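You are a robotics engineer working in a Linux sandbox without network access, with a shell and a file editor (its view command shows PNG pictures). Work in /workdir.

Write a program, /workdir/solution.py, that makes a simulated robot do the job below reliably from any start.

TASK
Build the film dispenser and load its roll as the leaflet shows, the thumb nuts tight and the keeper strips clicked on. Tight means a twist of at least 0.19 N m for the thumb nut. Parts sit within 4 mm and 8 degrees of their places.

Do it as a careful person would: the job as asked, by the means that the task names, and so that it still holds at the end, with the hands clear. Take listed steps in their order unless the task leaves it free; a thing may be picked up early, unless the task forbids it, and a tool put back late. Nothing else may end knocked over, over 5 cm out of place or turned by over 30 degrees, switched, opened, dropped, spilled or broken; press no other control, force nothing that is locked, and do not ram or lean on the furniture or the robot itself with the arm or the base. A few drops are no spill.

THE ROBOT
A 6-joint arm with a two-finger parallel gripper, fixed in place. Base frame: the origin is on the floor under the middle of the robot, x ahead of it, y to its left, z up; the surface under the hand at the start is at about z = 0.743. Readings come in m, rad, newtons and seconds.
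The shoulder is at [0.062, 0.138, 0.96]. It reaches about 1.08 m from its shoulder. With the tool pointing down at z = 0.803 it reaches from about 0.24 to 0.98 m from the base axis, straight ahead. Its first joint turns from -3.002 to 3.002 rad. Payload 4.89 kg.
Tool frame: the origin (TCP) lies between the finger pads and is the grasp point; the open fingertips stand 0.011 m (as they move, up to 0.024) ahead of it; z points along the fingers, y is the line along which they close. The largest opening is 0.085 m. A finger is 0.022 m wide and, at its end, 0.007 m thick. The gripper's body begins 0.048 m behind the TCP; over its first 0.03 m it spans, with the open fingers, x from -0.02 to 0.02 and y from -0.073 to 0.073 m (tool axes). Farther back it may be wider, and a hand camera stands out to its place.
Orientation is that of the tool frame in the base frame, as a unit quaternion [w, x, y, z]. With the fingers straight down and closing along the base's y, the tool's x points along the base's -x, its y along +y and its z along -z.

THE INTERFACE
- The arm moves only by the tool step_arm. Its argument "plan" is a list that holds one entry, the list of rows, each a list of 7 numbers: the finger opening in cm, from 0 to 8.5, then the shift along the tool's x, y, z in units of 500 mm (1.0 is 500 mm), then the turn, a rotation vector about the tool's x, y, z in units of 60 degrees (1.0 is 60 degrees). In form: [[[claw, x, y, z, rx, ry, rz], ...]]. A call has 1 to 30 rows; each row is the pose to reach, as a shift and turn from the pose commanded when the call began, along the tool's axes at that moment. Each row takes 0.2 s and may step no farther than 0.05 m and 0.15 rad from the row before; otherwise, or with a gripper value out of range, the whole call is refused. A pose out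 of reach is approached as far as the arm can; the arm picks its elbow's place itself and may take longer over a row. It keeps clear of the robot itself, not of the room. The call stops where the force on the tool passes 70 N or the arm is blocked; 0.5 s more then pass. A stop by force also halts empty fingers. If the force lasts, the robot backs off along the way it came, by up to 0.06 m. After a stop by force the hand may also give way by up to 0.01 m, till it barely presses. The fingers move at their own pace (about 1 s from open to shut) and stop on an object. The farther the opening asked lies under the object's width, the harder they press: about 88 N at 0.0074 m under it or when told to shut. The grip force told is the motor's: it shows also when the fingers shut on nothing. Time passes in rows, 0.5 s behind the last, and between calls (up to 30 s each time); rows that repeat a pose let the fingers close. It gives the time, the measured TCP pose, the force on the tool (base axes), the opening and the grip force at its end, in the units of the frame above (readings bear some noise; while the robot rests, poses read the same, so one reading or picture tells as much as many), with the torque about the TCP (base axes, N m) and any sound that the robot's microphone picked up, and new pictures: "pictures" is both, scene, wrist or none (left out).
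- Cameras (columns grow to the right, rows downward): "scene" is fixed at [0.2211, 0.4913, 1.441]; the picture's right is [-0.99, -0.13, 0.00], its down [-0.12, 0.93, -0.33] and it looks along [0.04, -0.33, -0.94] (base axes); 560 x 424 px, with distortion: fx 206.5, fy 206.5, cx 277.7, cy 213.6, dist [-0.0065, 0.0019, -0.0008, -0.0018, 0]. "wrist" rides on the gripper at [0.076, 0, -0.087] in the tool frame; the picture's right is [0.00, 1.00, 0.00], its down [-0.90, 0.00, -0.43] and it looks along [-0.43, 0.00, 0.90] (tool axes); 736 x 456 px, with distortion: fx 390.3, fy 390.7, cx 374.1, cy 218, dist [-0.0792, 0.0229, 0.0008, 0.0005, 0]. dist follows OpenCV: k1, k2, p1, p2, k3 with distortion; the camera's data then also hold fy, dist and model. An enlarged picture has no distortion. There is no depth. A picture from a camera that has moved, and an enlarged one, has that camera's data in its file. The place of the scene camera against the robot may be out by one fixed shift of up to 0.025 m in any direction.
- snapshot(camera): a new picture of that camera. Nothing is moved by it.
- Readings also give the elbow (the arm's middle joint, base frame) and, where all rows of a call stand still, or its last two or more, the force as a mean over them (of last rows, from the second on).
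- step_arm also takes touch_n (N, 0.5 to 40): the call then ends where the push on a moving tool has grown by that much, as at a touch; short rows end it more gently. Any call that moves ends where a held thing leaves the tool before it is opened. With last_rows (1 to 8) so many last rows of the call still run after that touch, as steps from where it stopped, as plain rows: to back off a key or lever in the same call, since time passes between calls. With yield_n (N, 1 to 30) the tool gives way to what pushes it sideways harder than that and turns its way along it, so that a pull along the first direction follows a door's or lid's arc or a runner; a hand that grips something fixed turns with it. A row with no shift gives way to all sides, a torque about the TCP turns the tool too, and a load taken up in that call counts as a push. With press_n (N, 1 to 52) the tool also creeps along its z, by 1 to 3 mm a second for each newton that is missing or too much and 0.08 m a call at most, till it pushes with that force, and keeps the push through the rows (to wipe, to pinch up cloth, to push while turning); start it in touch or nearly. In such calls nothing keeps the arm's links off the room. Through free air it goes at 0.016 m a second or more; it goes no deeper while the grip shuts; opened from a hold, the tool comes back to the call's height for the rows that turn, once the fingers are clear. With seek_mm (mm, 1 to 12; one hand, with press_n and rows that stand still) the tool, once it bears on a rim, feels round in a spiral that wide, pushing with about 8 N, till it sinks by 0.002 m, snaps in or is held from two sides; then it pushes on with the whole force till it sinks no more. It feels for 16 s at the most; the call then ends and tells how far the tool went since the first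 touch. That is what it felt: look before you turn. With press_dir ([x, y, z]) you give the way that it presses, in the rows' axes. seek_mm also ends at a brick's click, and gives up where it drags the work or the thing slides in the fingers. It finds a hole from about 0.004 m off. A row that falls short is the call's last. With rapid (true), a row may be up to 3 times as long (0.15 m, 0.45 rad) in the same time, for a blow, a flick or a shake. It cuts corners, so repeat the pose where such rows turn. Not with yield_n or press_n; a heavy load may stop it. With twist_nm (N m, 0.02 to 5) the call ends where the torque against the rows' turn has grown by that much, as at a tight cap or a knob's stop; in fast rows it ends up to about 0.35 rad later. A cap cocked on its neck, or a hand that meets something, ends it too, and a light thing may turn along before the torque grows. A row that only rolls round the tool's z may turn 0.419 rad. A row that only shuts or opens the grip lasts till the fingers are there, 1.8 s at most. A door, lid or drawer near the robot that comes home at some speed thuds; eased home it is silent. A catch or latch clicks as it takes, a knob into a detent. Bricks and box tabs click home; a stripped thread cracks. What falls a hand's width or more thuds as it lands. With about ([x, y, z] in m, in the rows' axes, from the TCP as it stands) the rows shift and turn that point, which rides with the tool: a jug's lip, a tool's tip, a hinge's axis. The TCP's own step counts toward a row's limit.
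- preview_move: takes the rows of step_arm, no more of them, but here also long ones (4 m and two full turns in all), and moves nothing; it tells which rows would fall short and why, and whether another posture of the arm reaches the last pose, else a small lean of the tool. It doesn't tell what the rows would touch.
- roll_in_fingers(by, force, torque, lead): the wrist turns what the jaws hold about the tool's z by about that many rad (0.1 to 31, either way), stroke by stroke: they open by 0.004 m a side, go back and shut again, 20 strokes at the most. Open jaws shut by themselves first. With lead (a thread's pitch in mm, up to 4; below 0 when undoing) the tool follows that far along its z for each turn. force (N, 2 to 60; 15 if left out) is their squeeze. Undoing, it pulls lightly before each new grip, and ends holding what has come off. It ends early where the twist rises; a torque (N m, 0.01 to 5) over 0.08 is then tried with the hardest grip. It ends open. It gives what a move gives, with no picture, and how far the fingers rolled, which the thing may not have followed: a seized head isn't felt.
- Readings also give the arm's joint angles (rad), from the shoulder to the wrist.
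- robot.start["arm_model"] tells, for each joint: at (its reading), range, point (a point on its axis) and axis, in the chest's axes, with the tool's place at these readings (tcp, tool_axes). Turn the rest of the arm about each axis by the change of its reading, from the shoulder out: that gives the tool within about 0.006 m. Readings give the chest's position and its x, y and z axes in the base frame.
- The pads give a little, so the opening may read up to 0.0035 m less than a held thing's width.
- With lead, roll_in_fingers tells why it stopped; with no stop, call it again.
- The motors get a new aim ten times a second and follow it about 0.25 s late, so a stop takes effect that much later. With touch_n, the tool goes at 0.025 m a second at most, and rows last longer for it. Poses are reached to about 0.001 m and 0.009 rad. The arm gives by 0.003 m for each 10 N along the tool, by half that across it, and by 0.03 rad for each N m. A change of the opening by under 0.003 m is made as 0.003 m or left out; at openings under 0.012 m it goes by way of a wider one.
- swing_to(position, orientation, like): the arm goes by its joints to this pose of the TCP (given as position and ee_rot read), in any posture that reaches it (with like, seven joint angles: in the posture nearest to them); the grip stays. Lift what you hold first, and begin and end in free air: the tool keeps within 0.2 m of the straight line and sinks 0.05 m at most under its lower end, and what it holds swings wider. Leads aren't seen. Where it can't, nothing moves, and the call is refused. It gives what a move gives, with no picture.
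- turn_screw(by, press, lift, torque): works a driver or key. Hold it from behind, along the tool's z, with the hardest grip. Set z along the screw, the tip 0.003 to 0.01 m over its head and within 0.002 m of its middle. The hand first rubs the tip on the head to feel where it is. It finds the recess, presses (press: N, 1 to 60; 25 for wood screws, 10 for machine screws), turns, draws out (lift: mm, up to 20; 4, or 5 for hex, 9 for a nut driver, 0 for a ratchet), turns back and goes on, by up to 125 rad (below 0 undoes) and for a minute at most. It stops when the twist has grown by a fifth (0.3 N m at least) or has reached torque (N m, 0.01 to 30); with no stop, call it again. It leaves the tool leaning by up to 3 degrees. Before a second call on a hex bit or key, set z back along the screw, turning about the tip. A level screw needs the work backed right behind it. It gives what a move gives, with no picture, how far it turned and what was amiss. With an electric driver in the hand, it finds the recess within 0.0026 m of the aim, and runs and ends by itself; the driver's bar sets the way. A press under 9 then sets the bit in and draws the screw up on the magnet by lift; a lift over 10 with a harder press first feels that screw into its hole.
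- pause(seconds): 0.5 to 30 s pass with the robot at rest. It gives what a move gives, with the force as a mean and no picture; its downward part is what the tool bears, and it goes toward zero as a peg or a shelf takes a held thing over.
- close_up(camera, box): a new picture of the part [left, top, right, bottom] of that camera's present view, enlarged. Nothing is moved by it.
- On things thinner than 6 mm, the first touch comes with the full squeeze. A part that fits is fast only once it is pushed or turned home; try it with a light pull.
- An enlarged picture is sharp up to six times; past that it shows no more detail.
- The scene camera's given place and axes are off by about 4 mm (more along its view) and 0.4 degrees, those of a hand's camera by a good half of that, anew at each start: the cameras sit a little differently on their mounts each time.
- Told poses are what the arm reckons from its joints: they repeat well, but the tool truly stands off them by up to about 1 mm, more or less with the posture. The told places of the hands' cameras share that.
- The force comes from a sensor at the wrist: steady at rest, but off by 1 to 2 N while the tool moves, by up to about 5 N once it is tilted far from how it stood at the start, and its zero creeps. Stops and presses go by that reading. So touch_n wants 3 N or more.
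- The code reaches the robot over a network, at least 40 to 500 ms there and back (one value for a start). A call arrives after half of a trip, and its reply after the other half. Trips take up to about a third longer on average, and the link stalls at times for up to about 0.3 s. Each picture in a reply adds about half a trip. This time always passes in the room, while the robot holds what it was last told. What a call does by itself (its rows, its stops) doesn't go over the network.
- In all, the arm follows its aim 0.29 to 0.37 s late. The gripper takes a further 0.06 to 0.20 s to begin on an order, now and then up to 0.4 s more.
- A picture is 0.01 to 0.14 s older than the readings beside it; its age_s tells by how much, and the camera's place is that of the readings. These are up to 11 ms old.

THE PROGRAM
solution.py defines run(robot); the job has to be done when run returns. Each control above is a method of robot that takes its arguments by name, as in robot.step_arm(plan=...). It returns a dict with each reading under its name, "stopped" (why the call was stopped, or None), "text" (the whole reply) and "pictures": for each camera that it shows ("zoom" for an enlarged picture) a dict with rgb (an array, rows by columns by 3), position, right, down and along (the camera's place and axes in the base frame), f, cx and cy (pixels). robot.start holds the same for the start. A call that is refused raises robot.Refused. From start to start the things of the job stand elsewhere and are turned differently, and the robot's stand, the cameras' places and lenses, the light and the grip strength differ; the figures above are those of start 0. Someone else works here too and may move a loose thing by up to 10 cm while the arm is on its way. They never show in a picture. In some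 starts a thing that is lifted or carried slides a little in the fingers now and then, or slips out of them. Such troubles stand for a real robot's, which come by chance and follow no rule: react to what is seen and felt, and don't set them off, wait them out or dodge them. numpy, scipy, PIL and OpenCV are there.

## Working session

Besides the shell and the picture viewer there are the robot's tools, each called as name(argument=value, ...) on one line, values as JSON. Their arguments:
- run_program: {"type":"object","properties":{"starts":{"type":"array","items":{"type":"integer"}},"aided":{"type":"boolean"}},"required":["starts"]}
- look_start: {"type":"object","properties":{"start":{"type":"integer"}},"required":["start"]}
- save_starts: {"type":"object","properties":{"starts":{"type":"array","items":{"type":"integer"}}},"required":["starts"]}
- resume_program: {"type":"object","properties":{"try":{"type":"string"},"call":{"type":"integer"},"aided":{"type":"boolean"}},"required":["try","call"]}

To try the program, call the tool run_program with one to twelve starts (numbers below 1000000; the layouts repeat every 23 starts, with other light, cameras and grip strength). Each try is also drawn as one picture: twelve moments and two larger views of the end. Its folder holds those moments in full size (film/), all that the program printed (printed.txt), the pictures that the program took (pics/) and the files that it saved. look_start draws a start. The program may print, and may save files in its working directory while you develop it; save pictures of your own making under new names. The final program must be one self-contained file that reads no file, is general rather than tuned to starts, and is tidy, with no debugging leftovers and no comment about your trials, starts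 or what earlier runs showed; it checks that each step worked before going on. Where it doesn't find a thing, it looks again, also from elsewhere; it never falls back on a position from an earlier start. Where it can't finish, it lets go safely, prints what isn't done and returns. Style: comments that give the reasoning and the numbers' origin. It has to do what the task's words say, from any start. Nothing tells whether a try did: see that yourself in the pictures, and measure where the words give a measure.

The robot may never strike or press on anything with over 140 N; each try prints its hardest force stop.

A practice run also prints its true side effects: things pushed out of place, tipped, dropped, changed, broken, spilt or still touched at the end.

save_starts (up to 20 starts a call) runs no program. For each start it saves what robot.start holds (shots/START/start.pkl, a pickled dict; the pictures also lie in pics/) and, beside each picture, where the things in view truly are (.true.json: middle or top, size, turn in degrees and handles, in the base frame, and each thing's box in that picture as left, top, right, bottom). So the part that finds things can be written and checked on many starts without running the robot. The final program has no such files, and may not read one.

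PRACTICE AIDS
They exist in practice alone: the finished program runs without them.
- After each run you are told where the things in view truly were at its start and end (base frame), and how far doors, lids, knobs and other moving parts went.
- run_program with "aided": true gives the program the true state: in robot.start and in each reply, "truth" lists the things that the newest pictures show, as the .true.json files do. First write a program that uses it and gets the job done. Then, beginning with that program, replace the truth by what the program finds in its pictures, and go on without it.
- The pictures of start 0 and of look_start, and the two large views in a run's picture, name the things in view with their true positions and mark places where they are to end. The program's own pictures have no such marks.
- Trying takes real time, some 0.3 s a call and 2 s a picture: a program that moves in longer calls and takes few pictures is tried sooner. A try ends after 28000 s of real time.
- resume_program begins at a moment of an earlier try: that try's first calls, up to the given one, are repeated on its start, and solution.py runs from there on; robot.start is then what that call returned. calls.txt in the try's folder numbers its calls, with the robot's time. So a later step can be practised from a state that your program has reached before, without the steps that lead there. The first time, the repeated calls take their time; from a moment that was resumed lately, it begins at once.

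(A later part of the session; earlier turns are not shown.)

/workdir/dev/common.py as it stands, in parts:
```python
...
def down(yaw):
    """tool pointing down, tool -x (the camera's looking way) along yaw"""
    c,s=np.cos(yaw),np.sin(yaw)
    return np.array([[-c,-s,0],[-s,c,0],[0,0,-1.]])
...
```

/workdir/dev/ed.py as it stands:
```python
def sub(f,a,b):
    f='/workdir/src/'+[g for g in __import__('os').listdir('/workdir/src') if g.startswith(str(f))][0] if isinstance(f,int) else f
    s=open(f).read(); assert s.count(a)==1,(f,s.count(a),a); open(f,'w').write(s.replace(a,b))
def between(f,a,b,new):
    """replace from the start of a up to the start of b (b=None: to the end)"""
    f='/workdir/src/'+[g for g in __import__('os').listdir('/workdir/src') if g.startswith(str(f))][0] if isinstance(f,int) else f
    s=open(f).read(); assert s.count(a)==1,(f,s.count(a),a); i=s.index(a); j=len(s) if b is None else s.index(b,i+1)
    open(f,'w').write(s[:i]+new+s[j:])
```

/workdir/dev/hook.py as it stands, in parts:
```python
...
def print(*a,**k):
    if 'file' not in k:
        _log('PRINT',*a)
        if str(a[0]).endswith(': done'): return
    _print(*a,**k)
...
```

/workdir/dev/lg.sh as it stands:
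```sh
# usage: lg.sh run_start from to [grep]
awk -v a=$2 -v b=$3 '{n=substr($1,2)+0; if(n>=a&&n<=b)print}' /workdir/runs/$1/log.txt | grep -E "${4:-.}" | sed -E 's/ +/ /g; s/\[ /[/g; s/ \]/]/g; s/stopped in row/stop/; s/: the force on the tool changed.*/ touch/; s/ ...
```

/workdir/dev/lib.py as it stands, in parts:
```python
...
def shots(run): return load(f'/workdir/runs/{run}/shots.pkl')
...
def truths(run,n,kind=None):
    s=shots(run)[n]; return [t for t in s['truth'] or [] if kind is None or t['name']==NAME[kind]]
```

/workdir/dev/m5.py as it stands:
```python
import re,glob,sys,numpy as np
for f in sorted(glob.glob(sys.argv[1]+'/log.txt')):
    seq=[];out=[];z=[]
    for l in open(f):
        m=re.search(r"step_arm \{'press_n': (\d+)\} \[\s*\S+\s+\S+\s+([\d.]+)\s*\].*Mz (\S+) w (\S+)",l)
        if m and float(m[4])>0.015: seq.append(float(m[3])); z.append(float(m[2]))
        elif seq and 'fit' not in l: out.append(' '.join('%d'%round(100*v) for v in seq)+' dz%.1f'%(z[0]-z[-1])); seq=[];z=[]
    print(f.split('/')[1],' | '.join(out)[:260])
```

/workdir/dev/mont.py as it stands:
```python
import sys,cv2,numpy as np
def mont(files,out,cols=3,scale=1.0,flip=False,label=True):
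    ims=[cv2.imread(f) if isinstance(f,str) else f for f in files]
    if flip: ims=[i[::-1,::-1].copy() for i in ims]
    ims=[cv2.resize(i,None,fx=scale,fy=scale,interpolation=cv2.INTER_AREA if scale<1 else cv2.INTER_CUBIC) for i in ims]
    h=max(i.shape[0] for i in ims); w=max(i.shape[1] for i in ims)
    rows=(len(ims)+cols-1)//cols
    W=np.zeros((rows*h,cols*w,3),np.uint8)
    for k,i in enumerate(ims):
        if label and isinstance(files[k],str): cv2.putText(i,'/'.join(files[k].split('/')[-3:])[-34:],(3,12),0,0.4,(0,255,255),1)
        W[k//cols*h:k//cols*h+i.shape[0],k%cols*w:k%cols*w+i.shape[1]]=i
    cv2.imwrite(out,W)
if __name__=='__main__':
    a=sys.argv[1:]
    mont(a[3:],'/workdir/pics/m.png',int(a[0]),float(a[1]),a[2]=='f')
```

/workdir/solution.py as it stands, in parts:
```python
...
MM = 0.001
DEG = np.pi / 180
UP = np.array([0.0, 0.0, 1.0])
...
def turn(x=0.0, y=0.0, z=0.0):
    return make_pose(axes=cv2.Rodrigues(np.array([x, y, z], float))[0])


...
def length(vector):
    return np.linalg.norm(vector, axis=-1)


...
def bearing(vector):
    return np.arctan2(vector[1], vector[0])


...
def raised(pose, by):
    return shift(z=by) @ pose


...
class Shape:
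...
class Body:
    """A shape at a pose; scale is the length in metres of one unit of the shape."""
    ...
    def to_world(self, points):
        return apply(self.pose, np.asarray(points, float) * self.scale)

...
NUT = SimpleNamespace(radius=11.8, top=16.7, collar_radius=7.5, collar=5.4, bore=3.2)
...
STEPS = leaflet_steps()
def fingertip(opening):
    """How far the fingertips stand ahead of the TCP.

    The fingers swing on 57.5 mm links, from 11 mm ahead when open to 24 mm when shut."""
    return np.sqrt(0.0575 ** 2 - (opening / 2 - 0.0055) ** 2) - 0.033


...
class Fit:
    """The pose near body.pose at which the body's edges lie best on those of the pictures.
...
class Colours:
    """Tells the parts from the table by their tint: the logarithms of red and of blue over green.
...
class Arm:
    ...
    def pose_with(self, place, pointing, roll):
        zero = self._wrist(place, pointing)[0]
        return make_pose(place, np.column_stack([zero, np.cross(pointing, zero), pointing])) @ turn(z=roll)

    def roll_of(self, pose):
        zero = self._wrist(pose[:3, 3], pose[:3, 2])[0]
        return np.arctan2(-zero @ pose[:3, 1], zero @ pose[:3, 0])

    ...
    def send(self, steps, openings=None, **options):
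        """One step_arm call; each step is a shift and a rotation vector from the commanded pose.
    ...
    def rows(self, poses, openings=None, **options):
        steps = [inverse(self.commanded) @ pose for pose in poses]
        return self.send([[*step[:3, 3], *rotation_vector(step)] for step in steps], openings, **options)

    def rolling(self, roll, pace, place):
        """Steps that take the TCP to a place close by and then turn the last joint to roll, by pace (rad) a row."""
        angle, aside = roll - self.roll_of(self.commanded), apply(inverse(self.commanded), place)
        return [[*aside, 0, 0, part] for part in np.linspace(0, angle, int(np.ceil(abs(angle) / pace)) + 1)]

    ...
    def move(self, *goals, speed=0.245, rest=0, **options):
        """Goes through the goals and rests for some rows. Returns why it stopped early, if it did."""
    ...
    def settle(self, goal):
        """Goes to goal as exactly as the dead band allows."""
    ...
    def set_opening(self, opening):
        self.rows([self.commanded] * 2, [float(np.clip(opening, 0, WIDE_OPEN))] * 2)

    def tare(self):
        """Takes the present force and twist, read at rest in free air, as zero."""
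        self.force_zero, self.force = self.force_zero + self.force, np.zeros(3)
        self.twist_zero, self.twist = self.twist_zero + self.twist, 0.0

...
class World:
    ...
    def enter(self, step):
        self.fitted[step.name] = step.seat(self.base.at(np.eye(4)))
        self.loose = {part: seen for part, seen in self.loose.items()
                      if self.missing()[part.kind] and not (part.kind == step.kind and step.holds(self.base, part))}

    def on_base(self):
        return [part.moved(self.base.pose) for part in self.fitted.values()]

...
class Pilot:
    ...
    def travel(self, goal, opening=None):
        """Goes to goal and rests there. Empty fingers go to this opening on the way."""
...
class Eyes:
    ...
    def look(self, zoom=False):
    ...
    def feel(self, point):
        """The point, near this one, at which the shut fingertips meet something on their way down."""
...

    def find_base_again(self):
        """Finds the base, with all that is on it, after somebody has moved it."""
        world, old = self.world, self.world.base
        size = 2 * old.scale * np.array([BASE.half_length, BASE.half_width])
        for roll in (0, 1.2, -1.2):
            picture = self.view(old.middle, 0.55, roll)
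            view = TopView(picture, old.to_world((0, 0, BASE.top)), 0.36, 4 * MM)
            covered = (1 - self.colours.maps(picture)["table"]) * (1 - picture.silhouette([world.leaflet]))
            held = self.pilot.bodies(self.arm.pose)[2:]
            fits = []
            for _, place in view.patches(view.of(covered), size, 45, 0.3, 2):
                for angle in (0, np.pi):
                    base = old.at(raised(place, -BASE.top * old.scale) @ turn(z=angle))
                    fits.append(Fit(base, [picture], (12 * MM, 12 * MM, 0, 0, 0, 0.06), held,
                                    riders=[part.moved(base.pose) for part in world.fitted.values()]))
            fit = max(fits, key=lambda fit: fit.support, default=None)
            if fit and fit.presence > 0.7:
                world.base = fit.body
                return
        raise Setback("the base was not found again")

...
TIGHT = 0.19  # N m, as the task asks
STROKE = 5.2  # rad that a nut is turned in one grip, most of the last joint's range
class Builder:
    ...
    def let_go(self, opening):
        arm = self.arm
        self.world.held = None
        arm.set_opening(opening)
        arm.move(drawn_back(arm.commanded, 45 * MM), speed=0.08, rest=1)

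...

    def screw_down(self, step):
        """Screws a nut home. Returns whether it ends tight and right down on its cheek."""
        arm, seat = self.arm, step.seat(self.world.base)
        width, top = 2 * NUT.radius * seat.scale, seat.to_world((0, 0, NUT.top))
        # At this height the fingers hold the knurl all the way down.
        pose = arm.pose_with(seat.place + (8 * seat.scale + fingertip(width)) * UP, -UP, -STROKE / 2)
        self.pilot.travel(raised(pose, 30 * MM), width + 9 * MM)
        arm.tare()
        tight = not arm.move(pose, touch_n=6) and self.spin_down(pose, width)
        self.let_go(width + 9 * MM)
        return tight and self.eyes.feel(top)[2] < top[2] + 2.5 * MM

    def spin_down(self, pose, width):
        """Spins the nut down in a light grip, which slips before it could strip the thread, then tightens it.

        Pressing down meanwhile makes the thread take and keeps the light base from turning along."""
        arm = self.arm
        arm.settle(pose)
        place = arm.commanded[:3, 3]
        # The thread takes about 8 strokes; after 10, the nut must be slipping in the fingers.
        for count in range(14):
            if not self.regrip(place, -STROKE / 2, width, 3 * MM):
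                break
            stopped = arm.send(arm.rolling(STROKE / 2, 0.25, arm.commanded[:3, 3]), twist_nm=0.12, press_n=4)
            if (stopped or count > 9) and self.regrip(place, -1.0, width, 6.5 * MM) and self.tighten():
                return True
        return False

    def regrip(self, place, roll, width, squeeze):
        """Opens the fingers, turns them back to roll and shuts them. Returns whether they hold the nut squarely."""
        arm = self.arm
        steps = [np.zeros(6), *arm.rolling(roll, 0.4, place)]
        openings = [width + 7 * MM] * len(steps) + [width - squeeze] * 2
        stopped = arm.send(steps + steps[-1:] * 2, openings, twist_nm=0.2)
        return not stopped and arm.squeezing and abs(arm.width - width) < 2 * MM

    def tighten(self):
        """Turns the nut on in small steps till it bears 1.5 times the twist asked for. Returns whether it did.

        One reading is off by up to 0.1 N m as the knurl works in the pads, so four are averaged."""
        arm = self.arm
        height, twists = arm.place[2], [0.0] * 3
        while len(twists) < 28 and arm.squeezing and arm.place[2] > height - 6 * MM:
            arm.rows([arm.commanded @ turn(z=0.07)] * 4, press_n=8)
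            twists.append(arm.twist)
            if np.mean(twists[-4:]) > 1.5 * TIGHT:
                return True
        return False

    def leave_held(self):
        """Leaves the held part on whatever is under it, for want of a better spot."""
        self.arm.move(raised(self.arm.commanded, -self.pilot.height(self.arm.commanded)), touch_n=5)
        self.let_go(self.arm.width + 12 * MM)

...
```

```bash
cd /workdir; python3 dev/m5.py 'runs/034_start231' ; sed -i 's/\[:260\]/[:700]/' dev/m5.py;  python3 dev/m5.py 'runs/034_start231'; grep -v "'press_n': 8" runs/034_start231/log.txt | awk '/right cheek: done/{f=1} /rear roller/{f=0} f' | grep -v "'twist_nm': 0.2}.*\[\]\|locate_held\|grip nut\|last_look\|fit_closely" | cut -c1-175 | sed 's/step_arm//; s/the torque grew.*//' | tail -62
```

```text
034_start231 13 25 29 30 39 dz0.4 | 19 17 35 31 41 dz0.3 | 21 25 18 18 10 -1 12 24 24 36 23 24 17 11 11 11 25 34 23 26 16 12 3 13 25 dz6.0 | -1 19 34 28 20 19 15 3 2 20 32 23 22 12 7 -5 7 23 23 32 22 dz6.2 | 9 0 17 28 28 20 23 12 4 10 24 30 20 19 11 12 1 15 30 29 25 22 dz5
034_start231 13 25 29 30 39 dz0.4 | 19 17 35 31 41 dz0.3 | 21 25 18 18 10 -1 12 24 24 36 23 24 17 11 11 11 25 34 23 26 16 12 3 13 25 dz6.0 | -1 19 34 28 20 19 15 3 2 20 32 23 22 12 7 -5 7 23 23 32 22 dz6.2 | 9 0 17 28 28 20 23 12 4 10 24 30 20 19 11 12 1 15 30 29 25 22 dz5.8 | 13 7 11 24 38 31 23 18 11 1 14 28 32 29 8 12 -3 5 18 34 26 dz5.9 | 23 6 -11 9 30 25 26 18 20 7 6 21 33 38 28 21 16 8 8 21 39 27 dz6.1 | 23 15 8 -1 12 36 32 25 21 10 3 9 20 31 28 23 18 10 0 19 28 30 dz6.0 | 29 24 13 11 6 20 38 28 30 21 14 0 17 31 38 32 31 dz4.0 | 12 21 23 34 32 33 dz0.6 | 0 dz0.0 | 0 dz0.0
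[291 743s]   fit locate_seat base 0.99/0.99 n 181 [ 0.1 -0.1  0.   0.   0.  -0.6] err [ 0.9 -0.7  2.1] tilt 0 pic [291]
[295 752s]     {'touch_n': 4.5} [757.9 268.9 783.4] F [0.8 0.8 1.3] Mz -0.01 w 0.0255 39.5 ['stopped in row 8: the force on the tool changed by as much as was asked; t
[295 752s]  lower short 5.3
[301 766s]     {'touch_n': 6} [759.2 268.5 779.9] F [0.1 0.1 1.1] Mz 0.01 w 0.0346 0.2 []
[304 775s]     {'twist_nm': 0.12, 'press_n': 4} [759.  269.4 779. ] F [0.1 3.  3. ] Mz 0.03 w 0.0255 19.8 []
[306 786s]     {'twist_nm': 0.12, 'press_n': 4} [758.9 269.1 778.8] F [0.3 3.3 3. ] Mz 0.02 w 0.0258 19.4 []
[308 798s]     {'twist_nm': 0.12, 'press_n': 4} [759.  269.2 778. ] F [0.6 3.3 2.2] Mz 0.03 w 0.0258 19.3 []
[310 810s]     {'twist_nm': 0.12, 'press_n': 4} [758.9 269.  777.5] F [-3.9  0.5  3.6] Mz 0.03 w 0.0258 19.2 []
[312 821s]     {'twist_nm': 0.12, 'press_n': 4} [759.  269.  778.5] F [-0.6  2.2  4.5] Mz 0.02 w 0.0258 21.7 []
[314 833s]     {'twist_nm': 0.12, 'press_n': 4} [758.9 268.8 778.4] F [0.4 3.7 3.3] Mz -0.03 w 0.0258 20.4 []
[316 844s]     {'twist_nm': 0.12, 'press_n': 4} [758.8 268.8 778.7] F [0.  4.1 2.7] Mz 0.02 w 0.0258 20.3 []
[318 854s]     {'twist_nm': 0.12, 'press_n': 4} [759.1 268.5 778. ] F [0.6 1.1 0.8] Mz -0.2 w 0.0251 17.1 ['stopped in row 15: 
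[346 912s]     {'twist_nm': 0.12, 'press_n': 4} [758.2 268.6 778.1] F [0.3 0.6 0.7] Mz -0.06 w 0.0255 19.6 ['stopped in row 4: 
[370 963s]     {'twist_nm': 0.12, 'press_n': 4} [757.9 268.8 777. ] F [0.1 1.  0.9] Mz -0.04 w 0.0255 21.6 ['stopped in row 4: 
[395 1016s]     {'twist_nm': 0.12, 'press_n': 4} [757.3 268.9 776.9] F [0.3 1.8 0. ] Mz -0.18 w 0.0258 21.0 ['stopped in row 3: 
[419 1067s]     {'twist_nm': 0.12, 'press_n': 4} [758.5 268.5 776.7] F [0.1 1.3 0.3] Mz -0.17 w 0.0258 21.2 ['stopped in row 3: 
[444 1120s]     {'twist_nm': 0.12, 'press_n': 4} [758.4 268.4 776.9] F [-0.9  0.9  0.4] Mz -0.17 w 0.0258 25.6 ['stopped in row 3: 
[469 1172s]     {'twist_nm': 0.12, 'press_n': 4} [756.9 269.  777.6] F [-0.2  0.1  0.2] Mz -0.11 w 0.0258 20.4 ['stopped in row 3: 
[493 1219s]     {'touch_n': 4} [758.5 268.4 790.2] F [ 0.4  1.  -0.3] Mz 0.0 w 0.0 55.2 ['stopped in row 7: the force on the tool changed by as much as was asked; the 
[494 1221s]     {'press_n': 4} [758.6 268.5 790.1] F [-0.9  0.6  5.9] Mz 0.0 w 0.0 55.2 []
[495 1222s]  feel 0.5
[498 1227s]   fit locate_base base 0.79/0.84 n 481 [ 0.  -0.2  0.   0.   0.  -4.3] err [ 0.7 -0.8  2.1] tilt 0 pic [498]
[498 1227s]   fit sees_fitted nut 0.79/0.92 n 53 [ 0.3 -0.1  0.   0.2  0.5  0. ] err [ 1.  -1.4 -0.6] tilt 0 pic [498]
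[498 1227s]  sees rear right nut True
[498 1227s] PRINT rear right nut: done
[529 1299s]     {'touch_n': 6} [425.1 437.6 761.6] F [-0.6  0.9  0.4] Mz -0.01 w 0.0433 0.2 []
[536 1314s]   fit locate_base base 0.82/0.98 n 463 [ 0.2 -0.1  0.   0.   0.   0.1] err [ 0.7 -1.   2.1] tilt 0 pic [536]
[536 1314s]   fit locate_seat base 0.97/0.98 n 116 [ 0.1  0.4  0.   0.   0.  -0.3] err [ 1.1 -0.9  2.1] tilt 0 pic [536]
[538 1317s]   fit locate_base base 0.78/0.96 n 529 [-0.1  0.1  0.   0.   0.   0.7] err [ 0.7 -0.9  2.1] tilt 0 pic [538]
[538 1317s]   fit locate_seat base 1.00/1.00 n 117 [ 0.1 -0.   0.   0.   0.  -0.1] err [ 0.8 -1.1  2.1] tilt 0 pic [538]
[540 1320s]   fit locate_base base 0.96/0.98 n 483 [-0.1 -0.6  0.   0.   0.   0.1] err [ 0.2 -1.2  2.1] tilt 0 pic [540]
[540 1320s]   fit locate_seat base 0.94/0.98 n 125 [ 0.1  0.2  0.   0.   0.  -0.8] err [ 0.5 -1.1  2.1] tilt 0 pic [540]
[545 1329s]     {'touch_n': 4.5} [701.5 229.3 784.1] F [-0.3  1.   0.8] Mz -0.02 w 0.0251 39.7 ['stopped in row 8: the force on the tool changed by as much as was aske
[545 1329s]  lower short 5.2
[551 1343s]     {'touch_n': 6} [701.9 229.1 780.1] F [-1.   0.5  0.6] Mz 0.0 w 0.0346 0.0 []
[554 1352s]     {'twist_nm': 0.12, 'press_n': 4} [701.5 229.4 779.1] F [-3.9  0.8  3.5] Mz 0.01 w 0.0251 15.0 []
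[556 1364s]     {'twist_nm': 0.12, 'press_n': 4} [702.  229.6 779.2] F [-0.9  0.5  3.4] Mz 0.0 w 0.0251 13.8 []
[558 1375s]     {'twist_nm': 0.12, 'press_n': 4} [701.6 229.5 778.4] F [-1.3  0.   2.3] Mz 0.02 w 0.0251 14.3 []
[560 1386s]     {'twist_nm': 0.12, 'press_n': 4} [701.7 229.6 778.1] F [-1.6  0.3  4.8] Mz 0.0 w 0.0255 18.3 []
[562 1398s]     {'twist_nm': 0.12, 'press_n': 4} [701.7 229.6 779.3] F [-0.4  0.5  2.6] Mz 0.0 w 0.0255 18.5 []
[564 1409s]     {'twist_nm': 0.12, 'press_n': 4} [701.5 229.3 776.1] F [-4.1  1.   4.1] Mz 0.0 w 0.0255 18.0 []
[566 1422s]     {'twist_nm': 0.12, 'press_n': 4} [701.8 229.3 778.9] F [-3.9  0.8  6. ] Mz 0.01 w 0.0255 18.1 []
[568 1431s]     {'twist_nm': 0.12, 'press_n': 4} [700.8 229.1 779.5] F [-1.   1.6  0.8] Mz -0.21 w 0.0251 19.4 ['stopped in row 14: 
[580 1457s]     {'touch_n': 4} [701.6 229.  790.2] F [-0.8  1.   1.7] Mz -0.02 w 0.0 55.4 ['stopped in row 7: the force on the tool changed by as much as was asked; th
[581 1459s]     {'press_n': 4} [701.7 229.  790.2] F [-1.9  0.7  5.2] Mz -0.02 w 0.0 54.6 []
[582 1460s]  feel 0.6
[585 1465s]   fit locate_base base 0.85/0.89 n 519 [ 0.5 -0.1  0.   0.   0.  -1.7] err [ 0.4 -0.7  2.1] tilt 0 pic [585]
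[585 1465s]   fit sees_fitted nut 0.83/0.94 n 53 [ 0.2 -0.3 -0.1 -0.2  0.5  0. ] err [ 0.9 -1.7 -0.7] tilt 0 pic [585]
[585 1465s]  sees front right nut True
[585 1465s] PRINT front right nut: done
[585 1465s]  grip roller [884.1 104.3 755.2] r 0.83 cost 0.1 fits 1 lean 0 roll 0.8 open+18 t 0.2
[585 1465s]  grip roller [795.6 113.  759.5] r 0.74 cost 0.1 fits 1 lean 0 roll 0.8 open+18 t 0.2
[591 1476s]   ends roller 0.49/0.54 184 0.0 err [ 0.6 -1.2  1.4] tilt 9
[591 1476s]  grip roller [884.6 103.7 754.4] r 0.83 cost 0.1 fits 1 lean 0 roll 0.7 open+18 t 0.1
[599 1493s]     {'touch_n': 6} [865.8 121.9 776.8] F [-0.9  0.5 -0.2] Mz 0.0 w 0.0422 0.0 []
[604 1504s]   ends roller 0.70/0.79 100 0.0 err [ 0.7 -0.7  1.2] tilt 6
[604 1504s]   fit locate_base base 0.68/0.83 n 634 [-0.6 -0.   0.   0.   0.  -0.9] err [ 0.1 -0.2  2.1] tilt 0 pic [604]
[609 1515s]     {'touch_n': 4.5} [655.4 395.8 790.8] F [-1.1  0.2 -0.2] Mz 0.0 w 0.0239 46.6 ['stopped in row 15: the force on the tool changed by as much as was asked
[609 1515s]  lower short 2.2
[614 1523s]   fit locate_base base 0.76/0.82 n 700 [0.4 0.3 0.  0.  0.  0.1] err [ 0.6 -0.3  2.1] tilt 0 pic [614]
[614 1523s]   fit sees_fitted roller 0.95/0.96 n 117 [-0.5  0.2  0.  -0.  -0.2  2.7] err [ 1.6 -0.9 -0.3] tilt 0 pic [614]
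[614 1523s]   ends roller 0.79/0.87 39 0.1 err [ 1.5 -0.8 -0.3] tilt 0
```

```bash
cd /workdir; for f in runs/03[046]*/log.txt; do python3 - $f <<'E'
import re,sys,numpy as np
f=sys.argv[1]; t=open(f).read()
a=np.array([(float(m[0]),float(m[2])) for m in re.findall(r"\{'press_n': 8\} .*Mz (\S+) w (\S+) (\S+)",t) if float(m[1])>0.015])
b=[float(m) for m in re.findall(r"'twist_nm': 0.12.* w \S+ (\S+)",t)]
if len(a): print(f.split('/')[1],'light %.0f hard %.0f jitter %.2f'%(np.median(b),np.median(a[:,1]),np.median(abs(np.diff(a[:,0],2)))))
E
done | sort -k5 -n; python3 - <<'E'
import sys; sys.path.insert(0,'/workdir/dev')
from lib import *
S=shots('034_start231'); print(truths('034_start231',498,'nut')[0])
E
```

```text
036_start244 light 17 hard 26 jitter 0.08
030_start9 light 18 hard 30 jitter 0.06
036_start242 light 19 hard 32 jitter 0.07
034_start233 light 17 hard 34 jitter 0.08
034_start236 light 17 hard 37 jitter 0.19
030_start29 light 18 hard 38 jitter 0.13
034_start231 light 19 hard 41 jitter 0.08
036_start243 light 21 hard 43 jitter 0.08
030_start24 light 18 hard 48 jitter 0.16
030_start37 light 20 hard 48 jitter 0.12
034_start237 light 21 hard 52 jitter 0.21
036_start260 light 20 hard 53 jitter 0.11
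034_start230 light 21 hard 54 jitter 0.36
034_start234 light 21 hard 55 jitter 0.14
030_start26 light 22 hard 56 jitter 0.26
036_start247 light 26 hard 57 jitter 0.09
030_start20 light 19 hard 58 jitter 0.16
030_start22 light 20 hard 58 jitter 0.11
036_start240 light 25 hard 59 jitter 0.19
030_start40 light 22 hard 60 jitter 0.18
034_start232 light 25 hard 64 jitter 0.13
034_start235 light 30 hard 66 jitter 0.47
030_start16 light 25 hard 67 jitter 0.20
030_start28 light 30 hard 84 jitter 0.42
{'name': 'thumb nut', 'centre': [0.605, 0.493, 0.757], 'size': [0.026, 0.026, 0.018], 'yaw': -61.0, 'tilt': 0, 'foot_top_z': [0.748, 0.766]}
```

```bash
cd /workdir; python3 - <<'E'
exec(open('dev/ed.py').read())
between(80,'    def screw_down(self, step):','    def regrip(','''    def screw_down(self, step):
        """Screws a nut home. Returns whether it ends tight and right down on its cheek."""
        arm, seat = self.arm, step.seat(self.world.base)
        width, top = 2 * NUT.radius * seat.scale, seat.to_world((0, 0, NUT.top))
        # At this height the fingers hold the knurl all the way down.
        pose = arm.pose_with(seat.place + (8 * seat.scale + fingertip(width)) * UP, -UP, -STROKE / 2)
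        self.pilot.travel(raised(pose, 30 * MM), width + 9 * MM)
        arm.tare()
        tight = not arm.move(pose, touch_n=6) and self.spin_down(pose, width) and self.tighten(seat)
        self.let_go(width + 9 * MM)
        return tight and self.eyes.feel(top)[2] < top[2] + 2.5 * MM

    def spin_down(self, pose, width):
        """Spins the nut down in a light grip, which slips before it could strip the thread.

        A light press meanwhile makes the thread take. Returns whether the nut is then held firmly."""
        arm = self.arm
        arm.settle(pose)
        place = arm.commanded[:3, 3]
        # The thread takes about 8 strokes; after 11, the nut must be slipping in the fingers.
        for _ in range(11):
            if not self.regrip(place, -STROKE / 2, width, 3 * MM):
                return False
            if arm.send(arm.rolling(STROKE / 2, 0.25, arm.commanded[:3, 3]), twist_nm=0.12, press_n=4):
                break
        return self.regrip(place, -1.0, width, 6.5 * MM)

''')
between(80,'    def tighten(self):','    def leave_held(','''    def tighten(self, seat):
        """Turns the nut on in small steps till it bears a third more twist than asked. Returns whether it did.

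        The twist wavers as the knurl works in the pads, so three readings are averaged. Only friction
        holds the light base, so the hand presses it on the table, and harder if it is seen to turn along."""
        arm = self.arm
        height, twists, force = arm.place[2], [0.0, 0.0], 14
        while len(twists) < 24 and force <= 50 and arm.squeezing and arm.place[2] > height - 6 * MM:
            arm.rows([arm.commanded @ turn(z=0.07)] * 4, press_n=force)
            twists.append(arm.twist)
            force += 12 * (self.eyes.base_turn(seat.pose) > 1.5 * DEG)
            if np.mean(twists[-3:]) > 1.33 * TIGHT:
                return True
        return False

''')
sub(60,'    def find_base_again(self):','''    def base_turn(self, pivot):
        """How far the base has turned about the pivot since it was last seen."""
        world = self.world
        fit = Fit(world.base, [self.look()], (MM, MM, 0, 0, 0, 0.04), frame=pivot, riders=world.on_base())
        world.base = fit.body
        return abs(fit.change[5])

    def find_base_again(self):''')
E
cat > dev/nuttest.py <<'E'

def _restore(B,run,n):
    S=pickle.load(open(f'/workdir/runs/{run}/shots.pkl','rb')); s=S[max(k for k in S if k<=n)]; w=B.world; un=lambda t:t and Body(*t)
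    w.base=un(s['base']); w.held=None; w.fitted={k:un(v) for k,v in s['fitted'].items()}; w.loose={un(b):q for b,q in s['loose']}
    sh=Shape(); sh.boxes=s['leaflet'][2]; w.leaflet=Body('leaflet',*s['leaflet'][:2],sh)
    B.eyes.colours=Colours.__new__(Colours); vars(B.eyes.colours).update(s['colours'])
    B.eyes.bench=s['bench']; B.eyes.mount_error=s['C']
def _run(robot):
    B=Builder(robot); _restore(B,_RUN,_N); arm=B.arm; w=B.world
    step=min((s for s in STEPS if s.kind=='nut'),key=lambda s:length(s.seat(w.base).place-arm.place)); w.enter(step); seat=step.seat(w.base)
    def tell(tag):
        T=_S.truth; n=min((t for t in T if t['name']=='thumb nut'),key=lambda t:length(seat.place-t['centre']),default=None)
        print(tag,'twist %.2f'%arm.twist,'F %.0f'%arm.force[2],'z %.1f'%(arm.place[2]*1000),'tool %.0f'%(bearing(arm.pose[:3,0])/DEG),'nut',n and n['yaw'],'base',[t['yaw'] for t in T if t['name']=='dispenser base'],'%.1f'%(bearing(w.base.pose[:3,0])/DEG))
    width=2*NUT.radius*seat.scale
    pose=arm.pose_with(seat.place+(8*seat.scale+fingertip(width))*UP,-UP,arm.roll_of(arm.pose))
    arm.set_opening(width+7*MM); arm.settle(pose); arm.tare()
    print(B.spin_down(pose,width)); B.eyes.base_turn(seat.pose); tell('spun')
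    for k in range(12):
        arm.rows([arm.commanded @ turn(z=0.07)] * 4, press_n=14); B.eyes.base_turn(seat.pose); tell(k)
    arm.set_opening(width+7*MM); B.eyes.look(); tell('open')
E
mk(){ cat src/*.py dev/hook.py dev/nuttest.py > solution.py; echo "_RUN='$1'; _N=$2" >> solution.py; }; mk 036_start247 168; grep "twist_nm': 0.12" runs/034_start235/log.txt | cut -c1-20,110-150 | sed -n 14,26p
```

```text
[238 535s]    step_a 32.3 ['stopped in row 8: the torque grew
[292 638s]    step_a29.2 []
[294 650s]    step_a69 30.2 []
[296 662s]    step_a27.3 []
[298 674s]    step_a72 35.8 []
[300 685s]    step_a72 31.9 []
[302 696s]    step_a32.4 []
[304 704s]    step_a 32.0 ['stopped in row 7: the torque grew
[377 855s]    step_a72 27.8 []
[379 867s]    step_a69 28.8 []
[381 877s]    step_a69 30.4 []
[383 888s]    step_a69 28.0 []
[385 899s]    step_a69 30.3 []
```

resume_program(try="036_start247", call=168, aided=true)

```text
start 247: the program ran to its end; ended at 346 s after 0 calls; force stops 0; side effects: fd nut is still touched; picture: runs/037_start247/film.png
truly, at the start (base frame, m): dispenser base middle [0.648, 0.358, 0.757], turned -38.0 degrees; side cheek middle [0.519, 0.567, 0.765], turned -31.0 degrees; side cheek middle [0.417, 0.665, 0.765], turned 48.0 degrees; cradle roller middle [0.885, 0.151, 0.763], turned -39.0 degrees; guide bar middle [0.764, 0.059, 0.748], turned -58.0 degrees; cradle roller middle [0.92, 0.194, 0.763], turned -39.0 degrees; guide bar middle [0.853, 0.11, 0.757], turned -39.0 degrees; narrow film roll middle [0.991, 0.373, 0.764], turned 141.0 degrees; dish post middle [0.296, 0.542, 0.761], turned -59.0 degrees; cup dish middle [0.384, 0.444, 0.753], turned -41.0 degrees; thumb nut middle [0.659, 0.552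, 0.75], turned -150.0 degrees; thumb nut middle [0.353, 0.586, 0.75], turned 47.0 degrees; thumb nut middle [0.259, 0.675, 0.75], turned 57.0 degrees; thumb nut middle [0.541, 0.693, 0.75], turned -100.0 degrees; keeper strip middle [0.47, 0.315, 0.748], turned 50.0 degrees; keeper strip middle [0.462, 0.268, 0.748], turned 47.0 degrees
truly, at the end (base frame, m): dispenser base middle [0.649, 0.36, 0.757], turned -39.0 degrees; side cheek middle [0.578, 0.468, 0.776], turned 142.0 degrees; side cheek middle [0.77, 0.314, 0.776], turned -38.0 degrees; cradle roller middle [0.885, 0.151, 0.763], turned -39.0 degrees; guide bar middle [0.764, 0.059, 0.748], turned -58.0 degrees; guide bar middle [0.853, 0.11, 0.757], turned -39.0 degrees; narrow film roll middle [0.991, 0.373, 0.764], turned 141.0 degrees; dish post middle [0.296, 0.542, 0.761], turned -59.0 degrees; cup dish middle [0.384, 0.444, 0.753], turned -41.0 degrees; thumb nut middle [0.659, 0.552, 0.75], turned -150.0 degrees; thumb nut middle [0.353, 0.586, 0.75], turned 47.0 degrees; thumb nut middle [0.259, 0.675, 0.75], turned 57.0 degrees; thumb nut middle [0.587, 0.504, 0.767], turned -109.0 degrees; keeper strip middle [0.47, 0.315, 0.748], turned 50.0 degrees; keeper strip middle [0.462, 0.268, 0.748], turned 47.0 degrees; leaflet middle [0.813, 0.664, 0.878], turned -39.0 degrees
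tion.py", line 2271, in run
    try: _run(_Robot(robot))
         ~~~~^^^^^^^^^^^^^^^
  File "solution.py", line 2283, in _run
    B=Builder(robot); _restore(B,_RUN,_N); arm=B.arm; w=B.world
  File "solution.py", line 1929, in __init__
    self.eyes, self.planner = Eyes(robot, self.pilot), Planner(self.pilot)
                              ~~~~^^^^^^^^^^^^^^^^^^^
  File "solution.py", line 1437, in __init__
    self.mount = inverse(self.arm.pose) @ Picture(robot.start["pictures"]["wrist"]).told
                                                  ~~~~~~~~~~~~~~~~~~~~~~~^^^^^^^^^
KeyError: 'wrist'

calls 0 clock 0 wall 149 cpu 0
```

```bash
cd /workdir; sed -i 's/^    B=Builder(robot); _restore/    robot.start["pictures"]=robot.snapshot(camera="wrist")["pictures"]\n    B=Builder(robot); _restore/' dev/nuttest.py
cat > dev/mkr.sh <<'E'
# usage: mkr.sh test.py run n : state of that run at picture n is embedded
cd /workdir; cat src/*.py dev/hook.py $1 > solution.py
python3 - $2 $3 >> solution.py <<'P'
import pickle,sys,base64
S=pickle.load(open(f'/workdir/runs/{sys.argv[1]}/shots.pkl','rb')); s=S[max(k for k in S if k<=int(sys.argv[2]))]
print('import base64; _STATE=pickle.loads(base64.b64decode(%r))'%base64.b64encode(pickle.dumps(s)))
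P
python3 -m py_compile solution.py
E
python3 - <<'E'
s=open('/workdir/dev/nuttest.py').read()
s=s.replace("def _restore(B,run,n):\n    S=pickle.load(open(f'/workdir/runs/{run}/shots.pkl','rb')); s=S[max(k for k in S if k<=n)];","def _restore(B):\n    s=_STATE;").replace("_restore(B,_RUN,_N)","_restore(B)")
open('/workdir/dev/nuttest.py','w').write(s)
E
sh dev/mkr.sh dev/nuttest.py 036_start247 168
```

```text
(no output)
```

resume_program(try="036_start247", call=168, aided=true)

```text
start 247: the program ran to its end; ended at 391 s after 34 calls; force stops 0; side effects: none; picture: runs/038_start247/film.png
truly, at the start (base frame, m): dispenser base middle [0.648, 0.358, 0.757], turned -38.0 degrees; side cheek middle [0.519, 0.567, 0.765], turned -31.0 degrees; side cheek middle [0.417, 0.665, 0.765], turned 48.0 degrees; cradle roller middle [0.885, 0.151, 0.763], turned -39.0 degrees; guide bar middle [0.764, 0.059, 0.748], turned -58.0 degrees; cradle roller middle [0.92, 0.194, 0.763], turned -39.0 degrees; guide bar middle [0.853, 0.11, 0.757], turned -39.0 degrees; narrow film roll middle [0.991, 0.373, 0.764], turned 141.0 degrees; dish post middle [0.296, 0.542, 0.761], turned -59.0 degrees; cup dish middle [0.384, 0.444, 0.753], turned -41.0 degrees; thumb nut middle [0.659, 0.552, 0.75], turned -150.0 degrees; thumb nut middle [0.353, 0.586, 0.75], turned 47.0 degrees; thumb nut middle [0.259, 0.675, 0.75], turned 57.0 degrees; thumb nut middle [0.541, 0.693, 0.75], turned -100.0 degrees; keeper strip middle [0.47, 0.315, 0.748], turned 50.0 degrees; keeper strip middle [0.462, 0.268, 0.748], turned 47.0 degrees
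truly, at the end (base frame, m): dispenser base middle [0.582, 0.349, 0.757], turned -64.0 degrees; side cheek middle [0.566, 0.477, 0.776], turned 116.0 degrees; side cheek middle [0.671, 0.255, 0.776], turned -64.0 degrees; cradle roller middle [0.885, 0.151, 0.763], turned -39.0 degrees; guide bar middle [0.764, 0.059, 0.748], turned -58.0 degrees; guide bar middle [0.853, 0.11, 0.757], turned -39.0 degrees; narrow film roll middle [0.991, 0.373, 0.764], turned 141.0 degrees; dish post middle [0.296, 0.542, 0.761], turned -59.0 degrees; cup dish middle [0.371, 0.452, 0.753], turned -35.0 degrees; thumb nut middle [0.659, 0.552, 0.75], turned -150.0 degrees; thumb nut middle [0.353, 0.586, 0.75], turned 47.0 degrees; thumb nut middle [0.259, 0.675, 0.75], turned 57.0 degrees; thumb nut middle [0.59, 0.505, 0.767], turned -88.0 degrees; keeper strip middle [0.455, 0.306, 0.748], turned 36.0 degrees; keeper strip middle [0.459, 0.266, 0.748], turned 44.0 degrees; leaflet middle [0.813, 0.664, 0.878], turned -39.0 degrees
True
spun twist 0.00 F 0 z 788.1 tool -89 nut -40.0 base [-39.0] -39.2
0 twist 0.01 F 14 z 787.9 tool -93 nut -44.0 base [-39.0] -39.5
1 twist 0.20 F 14 z 787.8 tool -97 nut -48.0 base [-39.0] -39.7
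2 twist 0.21 F 15 z 787.8 tool -101 nut -52.0 base [-39.0] -39.4
3 twist 0.23 F 15 z 787.7 tool -105 nut -56.0 base [-39.0] -39.5
4 twist 0.37 F 14 z 787.8 tool -109 nut -60.0 base [-39.0] -39.5
5 twist 0.29 F 15 z 787.7 tool -113 nut -64.0 base [-43.0] -43.2
6 twist 0.12 F 15 z 787.8 tool -117 nut -68.0 base [-47.0] -46.8
7 twist 0.25 F 14 z 787.7 tool -121 nut -72.0 base [-50.0] -50.5
8 twist 0.23 F 14 z 787.6 tool -125 nut -76.0 base [-54.0] -54.2
9 twist 0.27 F 14 z 787.5 tool -129 nut -80.0 base [-57.0] -57.5
10 twist 0.21 F 14 z 787.5 tool -133 nut -84.0 base [-61.0] -61.1
11 twist 0.17 F 14 z 787.4 tool -137 nut -88.0 base [-64.0] -64.6
open twist -0.01 F -0 z 787.3 tool -137 nut -88.0 base [-64.0] -64.6
calls 34 clock 391.1 wall 64 cpu 3
```

```bash
cd /workdir; grep "twist_nm': 0.12.*stopped" runs/034_start235/log.txt runs/034_start231/log.txt runs/036_start244/log.txt | cut -c1-50; sed -i 's/press_n=14/press_n=20/' dev/nuttest.py; sh dev/mkr.sh dev/nuttest.py 034_start235 166
```

```text
runs/034_start235/log.txt:[179 380s]    step_arm {
runs/034_start235/log.txt:[238 535s]    step_arm {
runs/034_start235/log.txt:[304 704s]    step_arm {
runs/034_start235/log.txt:[389 918s]    step_arm {
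runs/034_start231/log.txt:[191 486s]    step_arm {
runs/034_start231/log.txt:[255 669s]    step_arm {
runs/034_start231/log.txt:[318 854s]    step_arm {
runs/034_start231/log.txt:[346 912s]    step_arm {
runs/034_start231/log.txt:[370 963s]    step_arm {
runs/034_start231/log.txt:[395 1016s]    step_arm 
runs/034_start231/log.txt:[419 1067s]    step_arm 
runs/034_start231/log.txt:[444 1120s]    step_arm 
runs/034_start231/log.txt:[469 1172s]    step_arm 
runs/034_start231/log.txt:[568 1431s]    step_arm 
runs/036_start244/log.txt:[233 451s]    step_arm {
runs/036_start244/log.txt:[303 605s]    step_arm {
runs/036_start244/log.txt:[382 772s]    step_arm {
runs/036_start244/log.txt:[457 931s]    step_arm {
```

```bash
cd /workdir; sh dev/mkr.sh dev/nuttest.py 034_start235 177
```

```text
(no output)
```

resume_program(try="034_start235", call=177, aided=true)

```text
start 235: the program ran to its end; ended at 419 s after 35 calls; force stops 0; side effects: none; picture: runs/039_start235/film.png
truly, at the start (base frame, m): dispenser base middle [0.704, 0.384, 0.748], turned -35.0 degrees; side cheek middle [0.519, 0.621, 0.755], turned 133.0 degrees; side cheek middle [0.655, 0.78, 0.755], turned 104.0 degrees; cradle roller middle [0.964, 0.192, 0.753], turned -37.0 degrees; guide bar middle [0.891, 0.024, 0.738], turned 124.0 degrees; cradle roller middle [0.996, 0.235, 0.753], turned -37.0 degrees; guide bar middle [0.935, 0.153, 0.747], turned -37.0 degrees; narrow film roll middle [1.049, 0.362, 0.758], turned -119.0 degrees; dish post middle [0.345, 0.533, 0.751], turned -139.0 degrees; cup dish middle [0.391, 0.467, 0.743], turned 46.0 degrees; thumb nut middle [0.309, 0.707, 0.74], turned -73.0 degrees; thumb nut middle [0.313, 0.613, 0.74],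 turned -116.0 degrees; thumb nut middle [0.43, 0.386, 0.74], turned 175.0 degrees; thumb nut middle [0.39, 0.568, 0.74], turned 45.0 degrees; keeper strip middle [0.575, 0.561, 0.738], turned 147.0 degrees; keeper strip middle [0.622, 0.249, 0.738], turned 53.0 degrees
truly, at the end (base frame, m): dispenser base middle [0.703, 0.384, 0.748], turned -35.0 degrees; side cheek middle [0.624, 0.488, 0.766], turned 145.0 degrees; side cheek middle [0.83, 0.346, 0.766], turned -35.0 degrees; cradle roller middle [0.964, 0.192, 0.753], turned -37.0 degrees; guide bar middle [0.891, 0.024, 0.738], turned 124.0 degrees; cradle roller middle [0.996, 0.235, 0.753], turned -37.0 degrees; guide bar middle [0.935, 0.153, 0.747], turned -37.0 degrees; narrow film roll middle [1.049, 0.362, 0.758], turned -119.0 degrees; dish post middle [0.345, 0.533, 0.751], turned -139.0 degrees; cup dish middle [0.391, 0.467, 0.743], turned 46.0 degrees; thumb nut middle [0.631, 0.527, 0.757], turned -177.0 degrees; thumb nut middle [0.313, 0.613, 0.74], turned -116.0 degrees; thumb nut middle [0.43, 0.386, 0.74], turned 175.0 degrees; thumb nut middle [0.39, 0.568, 0.74], turned 45.0 degrees; keeper strip middle [0.575, 0.561, 0.738], turned 147.0 degrees; keeper strip middle [0.622, 0.249, 0.738], turned 53.0 degrees
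True
spun twist 0.06 F 1 z 778.1 tool -89 nut -134.0 base [-35.0] -35.2
0 twist -0.01 F 18 z 778.0 tool -93 nut -138.0 base [-35.0] -35.1
1 twist 0.23 F 19 z 777.8 tool -97 nut -142.0 base [-35.0] -35.1
2 twist 0.27 F 19 z 777.7 tool -100 nut -145.0 base [-35.0] -34.9
3 twist 0.34 F 20 z 777.6 tool -105 nut -149.0 base [-35.0] -35.0
4 twist 0.06 F 20 z 777.5 tool -108 nut -153.0 base [-35.0] -34.9
5 twist 0.48 F 19 z 777.3 tool -112 nut -157.0 base [-35.0] -34.9
6 twist 0.19 F 20 z 777.1 tool -116 nut -160.0 base [-35.0] -34.9
7 twist 0.69 F 19 z 776.8 tool -120 nut -164.0 base [-35.0] -34.9
8 twist 0.72 F 19 z 776.5 tool -124 nut -167.0 base [-35.0] -34.9
9 twist 0.59 F 20 z 776.2 tool -128 nut -170.0 base [-35.0] -35.0
10 twist 0.25 F 20 z 775.9 tool -132 nut -174.0 base [-35.0] -34.9
11 twist 0.55 F 20 z 775.6 tool -136 nut -177.0 base [-35.0] -34.9
open twist 0.01 F -0 z 775.4 tool -136 nut -177.0 base [-35.0] -34.9
calls 35 clock 418.1 wall 226 cpu 3
```

```bash
cd /workdir; sh dev/mkr.sh dev/nuttest.py 036_start244 231
```

```text
(no output)
```

resume_program(try="036_start244", call=231, aided=true)

```text
start 244: the program ran to its end; ended at 483 s after 35 calls; force stops 0; side effects: none; picture: runs/040_start244/film.png
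truly, at the start (base frame, m): dispenser base middle [0.668, 0.339, 0.747], turned -40.0 degrees; side cheek middle [0.504, 0.474, 0.754], turned 142.0 degrees; side cheek middle [0.428, 0.718, 0.754], turned 20.0 degrees; cradle roller middle [0.981, 0.041, 0.751], turned 130.0 degrees; guide bar middle [0.786, 0.178, 0.738], turned 44.0 degrees; cradle roller middle [0.967, 0.162, 0.754], turned -36.0 degrees; guide bar middle [0.815, 0.008, 0.738], turned 156.0 degrees; narrow film roll middle [1.072, 0.273, 0.757], turned -152.0 degrees; dish post middle [0.303, 0.461, 0.75], turned 115.0 degrees; cup dish middle [0.396, 0.386, 0.743], turned -138.0 degrees; thumb nut middle [0.567, 0.563, 0.74], turned -88.0 degrees; thumb nut middle [0.367, 0.598, 0.74], turned 116.0 degrees; thumb nut middle [0.436, 0.568, 0.74], turned 14.0 degrees; thumb nut middle [0.313, 0.525, 0.74], turned 102.0 degrees; keeper strip middle [0.505, 0.25, 0.738], turned 44.0 degrees; keeper strip middle [0.639, 0.134, 0.738], turned 52.0 degrees
truly, at the end (base frame, m): dispenser base middle [0.668, 0.34, 0.747], turned -40.0 degrees; side cheek middle [0.602, 0.448, 0.765], turned 139.0 degrees; guide bar middle [0.786, 0.178, 0.738], turned 44.0 degrees; guide bar middle [0.815, 0.008, 0.738], turned 156.0 degrees; narrow film roll middle [1.072, 0.273, 0.757], turned -152.0 degrees; dish post middle [0.303, 0.461, 0.75], turned 115.0 degrees; cup dish middle [0.396, 0.386, 0.743], turned -138.0 degrees; thumb nut middle [0.602, 0.562, 0.74], turned -88.0 degrees; thumb nut middle [0.367, 0.598, 0.74], turned 116.0 degrees; thumb nut middle [0.612, 0.483, 0.756], turned -27.0 degrees; thumb nut middle [0.313, 0.525, 0.74], turned 102.0 degrees; keeper strip middle [0.505, 0.25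, 0.738], turned 44.0 degrees; keeper strip middle [0.639, 0.134, 0.738], turned 52.0 degrees; leaflet middle [0.821, 0.627, 0.866], turned -36.0 degrees
True
spun twist -0.02 F 1 z 780.3 tool -91 nut 2.0 base [-40.0] -40.9
0 twist 0.07 F 20 z 780.3 tool -95 nut -2.0 base [-40.0] -41.0
1 twist 0.07 F 21 z 780.3 tool -99 nut -6.0 base [-40.0] -40.9
2 twist 0.12 F 21 z 780.2 tool -103 nut -9.0 base [-40.0] -41.0
3 twist 0.12 F 20 z 779.8 tool -107 nut -12.0 base [-40.0] -41.0
4 twist 0.07 F 20 z 778.8 tool -111 nut -12.0 base [-40.0] -41.0
5 twist 0.14 F 21 z 778.2 tool -115 nut -12.0 base [-40.0] -41.0
6 twist 0.18 F 21 z 778.0 tool -119 nut -15.0 base [-40.0] -41.0
7 twist 0.20 F 21 z 777.8 tool -123 nut -17.0 base [-40.0] -41.0
8 twist 0.22 F 20 z 777.8 tool -127 nut -20.0 base [-40.0] -41.0
9 twist 0.27 F 21 z 777.6 tool -131 nut -23.0 base [-40.0] -41.0
10 twist 0.27 F 20 z 777.5 tool -135 nut -26.0 base [-40.0] -41.0
11 twist 0.21 F 20 z 776.5 tool -139 nut -26.0 base [-40.0] -41.0
open twist 0.00 F 1 z 776.5 tool -139 nut -27.0 base [-40.0] -41.0
calls 35 clock 482.8 wall 266 cpu 3
```

```bash
cd /workdir; python3 - <<'E'
s=open('/workdir/dev/nuttest.py').read()
s=s.replace("range(12):","range(22):").replace("; tell(k)","; tell(k); print('    ',[(arm.rows([arm.commanded]),round(arm.twist,2))[1] for _ in range(5)] if k%2 else '',arm.sounds)")
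open('/workdir/dev/nuttest.py','w').write(s)
E
sh dev/mkr.sh dev/nuttest.py 034_start235 177
```

```text
(no output)
```

resume_program(try="034_start235", call=177, aided=true)

```text
start 235: the program ran to its end; ended at 503 s after 110 calls; force stops 0; side effects: none; picture: runs/041_start235/film.png
truly, at the start (base frame, m): dispenser base middle [0.704, 0.384, 0.748], turned -35.0 degrees; side cheek middle [0.519, 0.621, 0.755], turned 133.0 degrees; side cheek middle [0.655, 0.78, 0.755], turned 104.0 degrees; cradle roller middle [0.964, 0.192, 0.753], turned -37.0 degrees; guide bar middle [0.891, 0.024, 0.738], turned 124.0 degrees; cradle roller middle [0.996, 0.235, 0.753], turned -37.0 degrees; guide bar middle [0.935, 0.153, 0.747], turned -37.0 degrees; narrow film roll middle [1.049, 0.362, 0.758], turned -119.0 degrees; dish post middle [0.345, 0.533, 0.751], turned -139.0 degrees; cup dish middle [0.391, 0.467, 0.743], turned 46.0 degrees; thumb nut middle [0.309, 0.707, 0.74], turned -73.0 degrees; thumb nut middle [0.313, 0.613, 0.74], turned -116.0 degrees; thumb nut middle [0.43, 0.386, 0.74], turned 175.0 degrees; thumb nut middle [0.39, 0.568, 0.74], turned 45.0 degrees; keeper strip middle [0.575, 0.561, 0.738], turned 147.0 degrees; keeper strip middle [0.622, 0.249, 0.738], turned 53.0 degrees
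truly, at the end (base frame, m): dispenser base middle [0.703, 0.384, 0.748], turned -35.0 degrees; side cheek middle [0.625, 0.489, 0.766], turned 145.0 degrees; side cheek middle [0.83, 0.346, 0.766], turned -35.0 degrees; cradle roller middle [0.964, 0.192, 0.753], turned -37.0 degrees; guide bar middle [0.891, 0.024, 0.738], turned 124.0 degrees; cradle roller middle [0.996, 0.235, 0.753], turned -37.0 degrees; guide bar middle [0.935, 0.153, 0.747], turned -37.0 degrees; narrow film roll middle [1.049, 0.362, 0.758], turned -119.0 degrees; dish post middle [0.345, 0.533, 0.751], turned -139.0 degrees; cup dish middle [0.391, 0.467, 0.743], turned 46.0 degrees; thumb nut middle [0.631, 0.527, 0.757], turned 156.0 degrees; thumb nut middle [0.313, 0.613, 0.74], turned -116.0 degrees; thumb nut middle [0.43, 0.386, 0.74], turned 175.0 degrees; thumb nut middle [0.39, 0.568, 0.74], turned 45.0 degrees; keeper strip middle [0.575, 0.561, 0.738], turned 147.0 degrees; keeper strip middle [0.622, 0.249, 0.738], turned 53.0 degrees
True
spun twist 0.06 F 1 z 778.1 tool -89 nut -134.0 base [-35.0] -35.2
0 twist -0.01 F 18 z 778.0 tool -93 nut -138.0 base [-35.0] -35.1
      []
1 twist 0.23 F 19 z 777.8 tool -97 nut -142.0 base [-35.0] -35.1
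     [-0.11, 0.15, -0.01, 0.04, 0.02] []
2 twist 0.30 F 19 z 777.3 tool -101 nut -145.0 base [-35.0] -35.1
      []
3 twist 0.02 F 20 z 777.2 tool -104 nut -149.0 base [-35.0] -35.0
     [-0.06, 0.09, -0.16, -0.14, 0.14] []
4 twist -0.01 F 20 z 776.8 tool -108 nut -153.0 base [-35.0] -35.0
      []
5 twist 0.07 F 20 z 776.6 tool -112 nut -156.0 base [-35.0] -35.0
     [-0.02, 0.3, 0.08, 0.41, 0.02] []
6 twist 0.38 F 20 z 776.0 tool -116 nut -160.0 base [-35.0] -34.9
      []
7 twist 0.45 F 20 z 775.7 tool -120 nut -164.0 base [-35.0] -34.9
     [0.52, -0.21, 0.24, 0.42, -0.18] []
8 twist 0.41 F 20 z 774.9 tool -124 nut -167.0 base [-35.0] -35.0
      []
9 twist 0.58 F 20 z 774.6 tool -128 nut -171.0 base [-35.0] -35.0
     [-0.05, 0.48, -0.01, -0.06, -0.09] []
10 twist 0.31 F 20 z 773.6 tool -132 nut -174.0 base [-35.0] -35.0
      []
11 twist 0.39 F 19 z 773.3 tool -136 nut -177.0 base [-35.0] -34.9
     [0.08, 0.52, 0.53, -0.06, 0.01] []
12 twist 0.89 F 20 z 772.7 tool -140 nut 179.0 base [-35.0] -34.9
      []
13 twist 0.89 F 20 z 772.2 tool -144 nut 176.0 base [-35.0] -35.0
     [0.42, 0.2, 0.23, 0.47, 0.52] []
14 twist 0.72 F 20 z 771.6 tool -148 nut 173.0 base [-35.0] -34.8
      []
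15 twist 0.84 F 20 z 771.4 tool -152 nut 171.0 base [-35.0] -35.1
     [0.41, 0.3, 0.31, 0.31, 0.04] []
16 twist 1.02 F 20 z 771.0 tool -155 nut 168.0 base [-35.0] -34.7
      []
17 twist 0.86 F 19 z 771.0 tool -159 nut 165.0 base [-35.0] -34.5
     [0.82, 0.46, 0.45, 0.28, 0.27] []
18 twist 1.14 F 20 z 771.0 tool -163 nut 162.0 base [-35.0] -34.7
      []
19 twist 1.27 F 20 z 771.0 tool -167 nut 160.0 base [-35.0] -34.7
     [0.78, 0.66, 0.46, 0.08, 0.47] []
20 twist 1.51 F 20 z 771.0 tool -170 nut 157.0 base [-35.0] -34.8
      []
21 twist 1.05 F 20 z 770.9 tool -175 nut 156.0 base [-35.0] -34.6
     [0.86, 0.65, 0.56, 0.52, 0.59] []
open twist 0.01 F -0 z 771.0 tool -177 nut 156.0 base [-35.0] -34.6
calls 110 clock 502.3 wall 200 cpu 4
```

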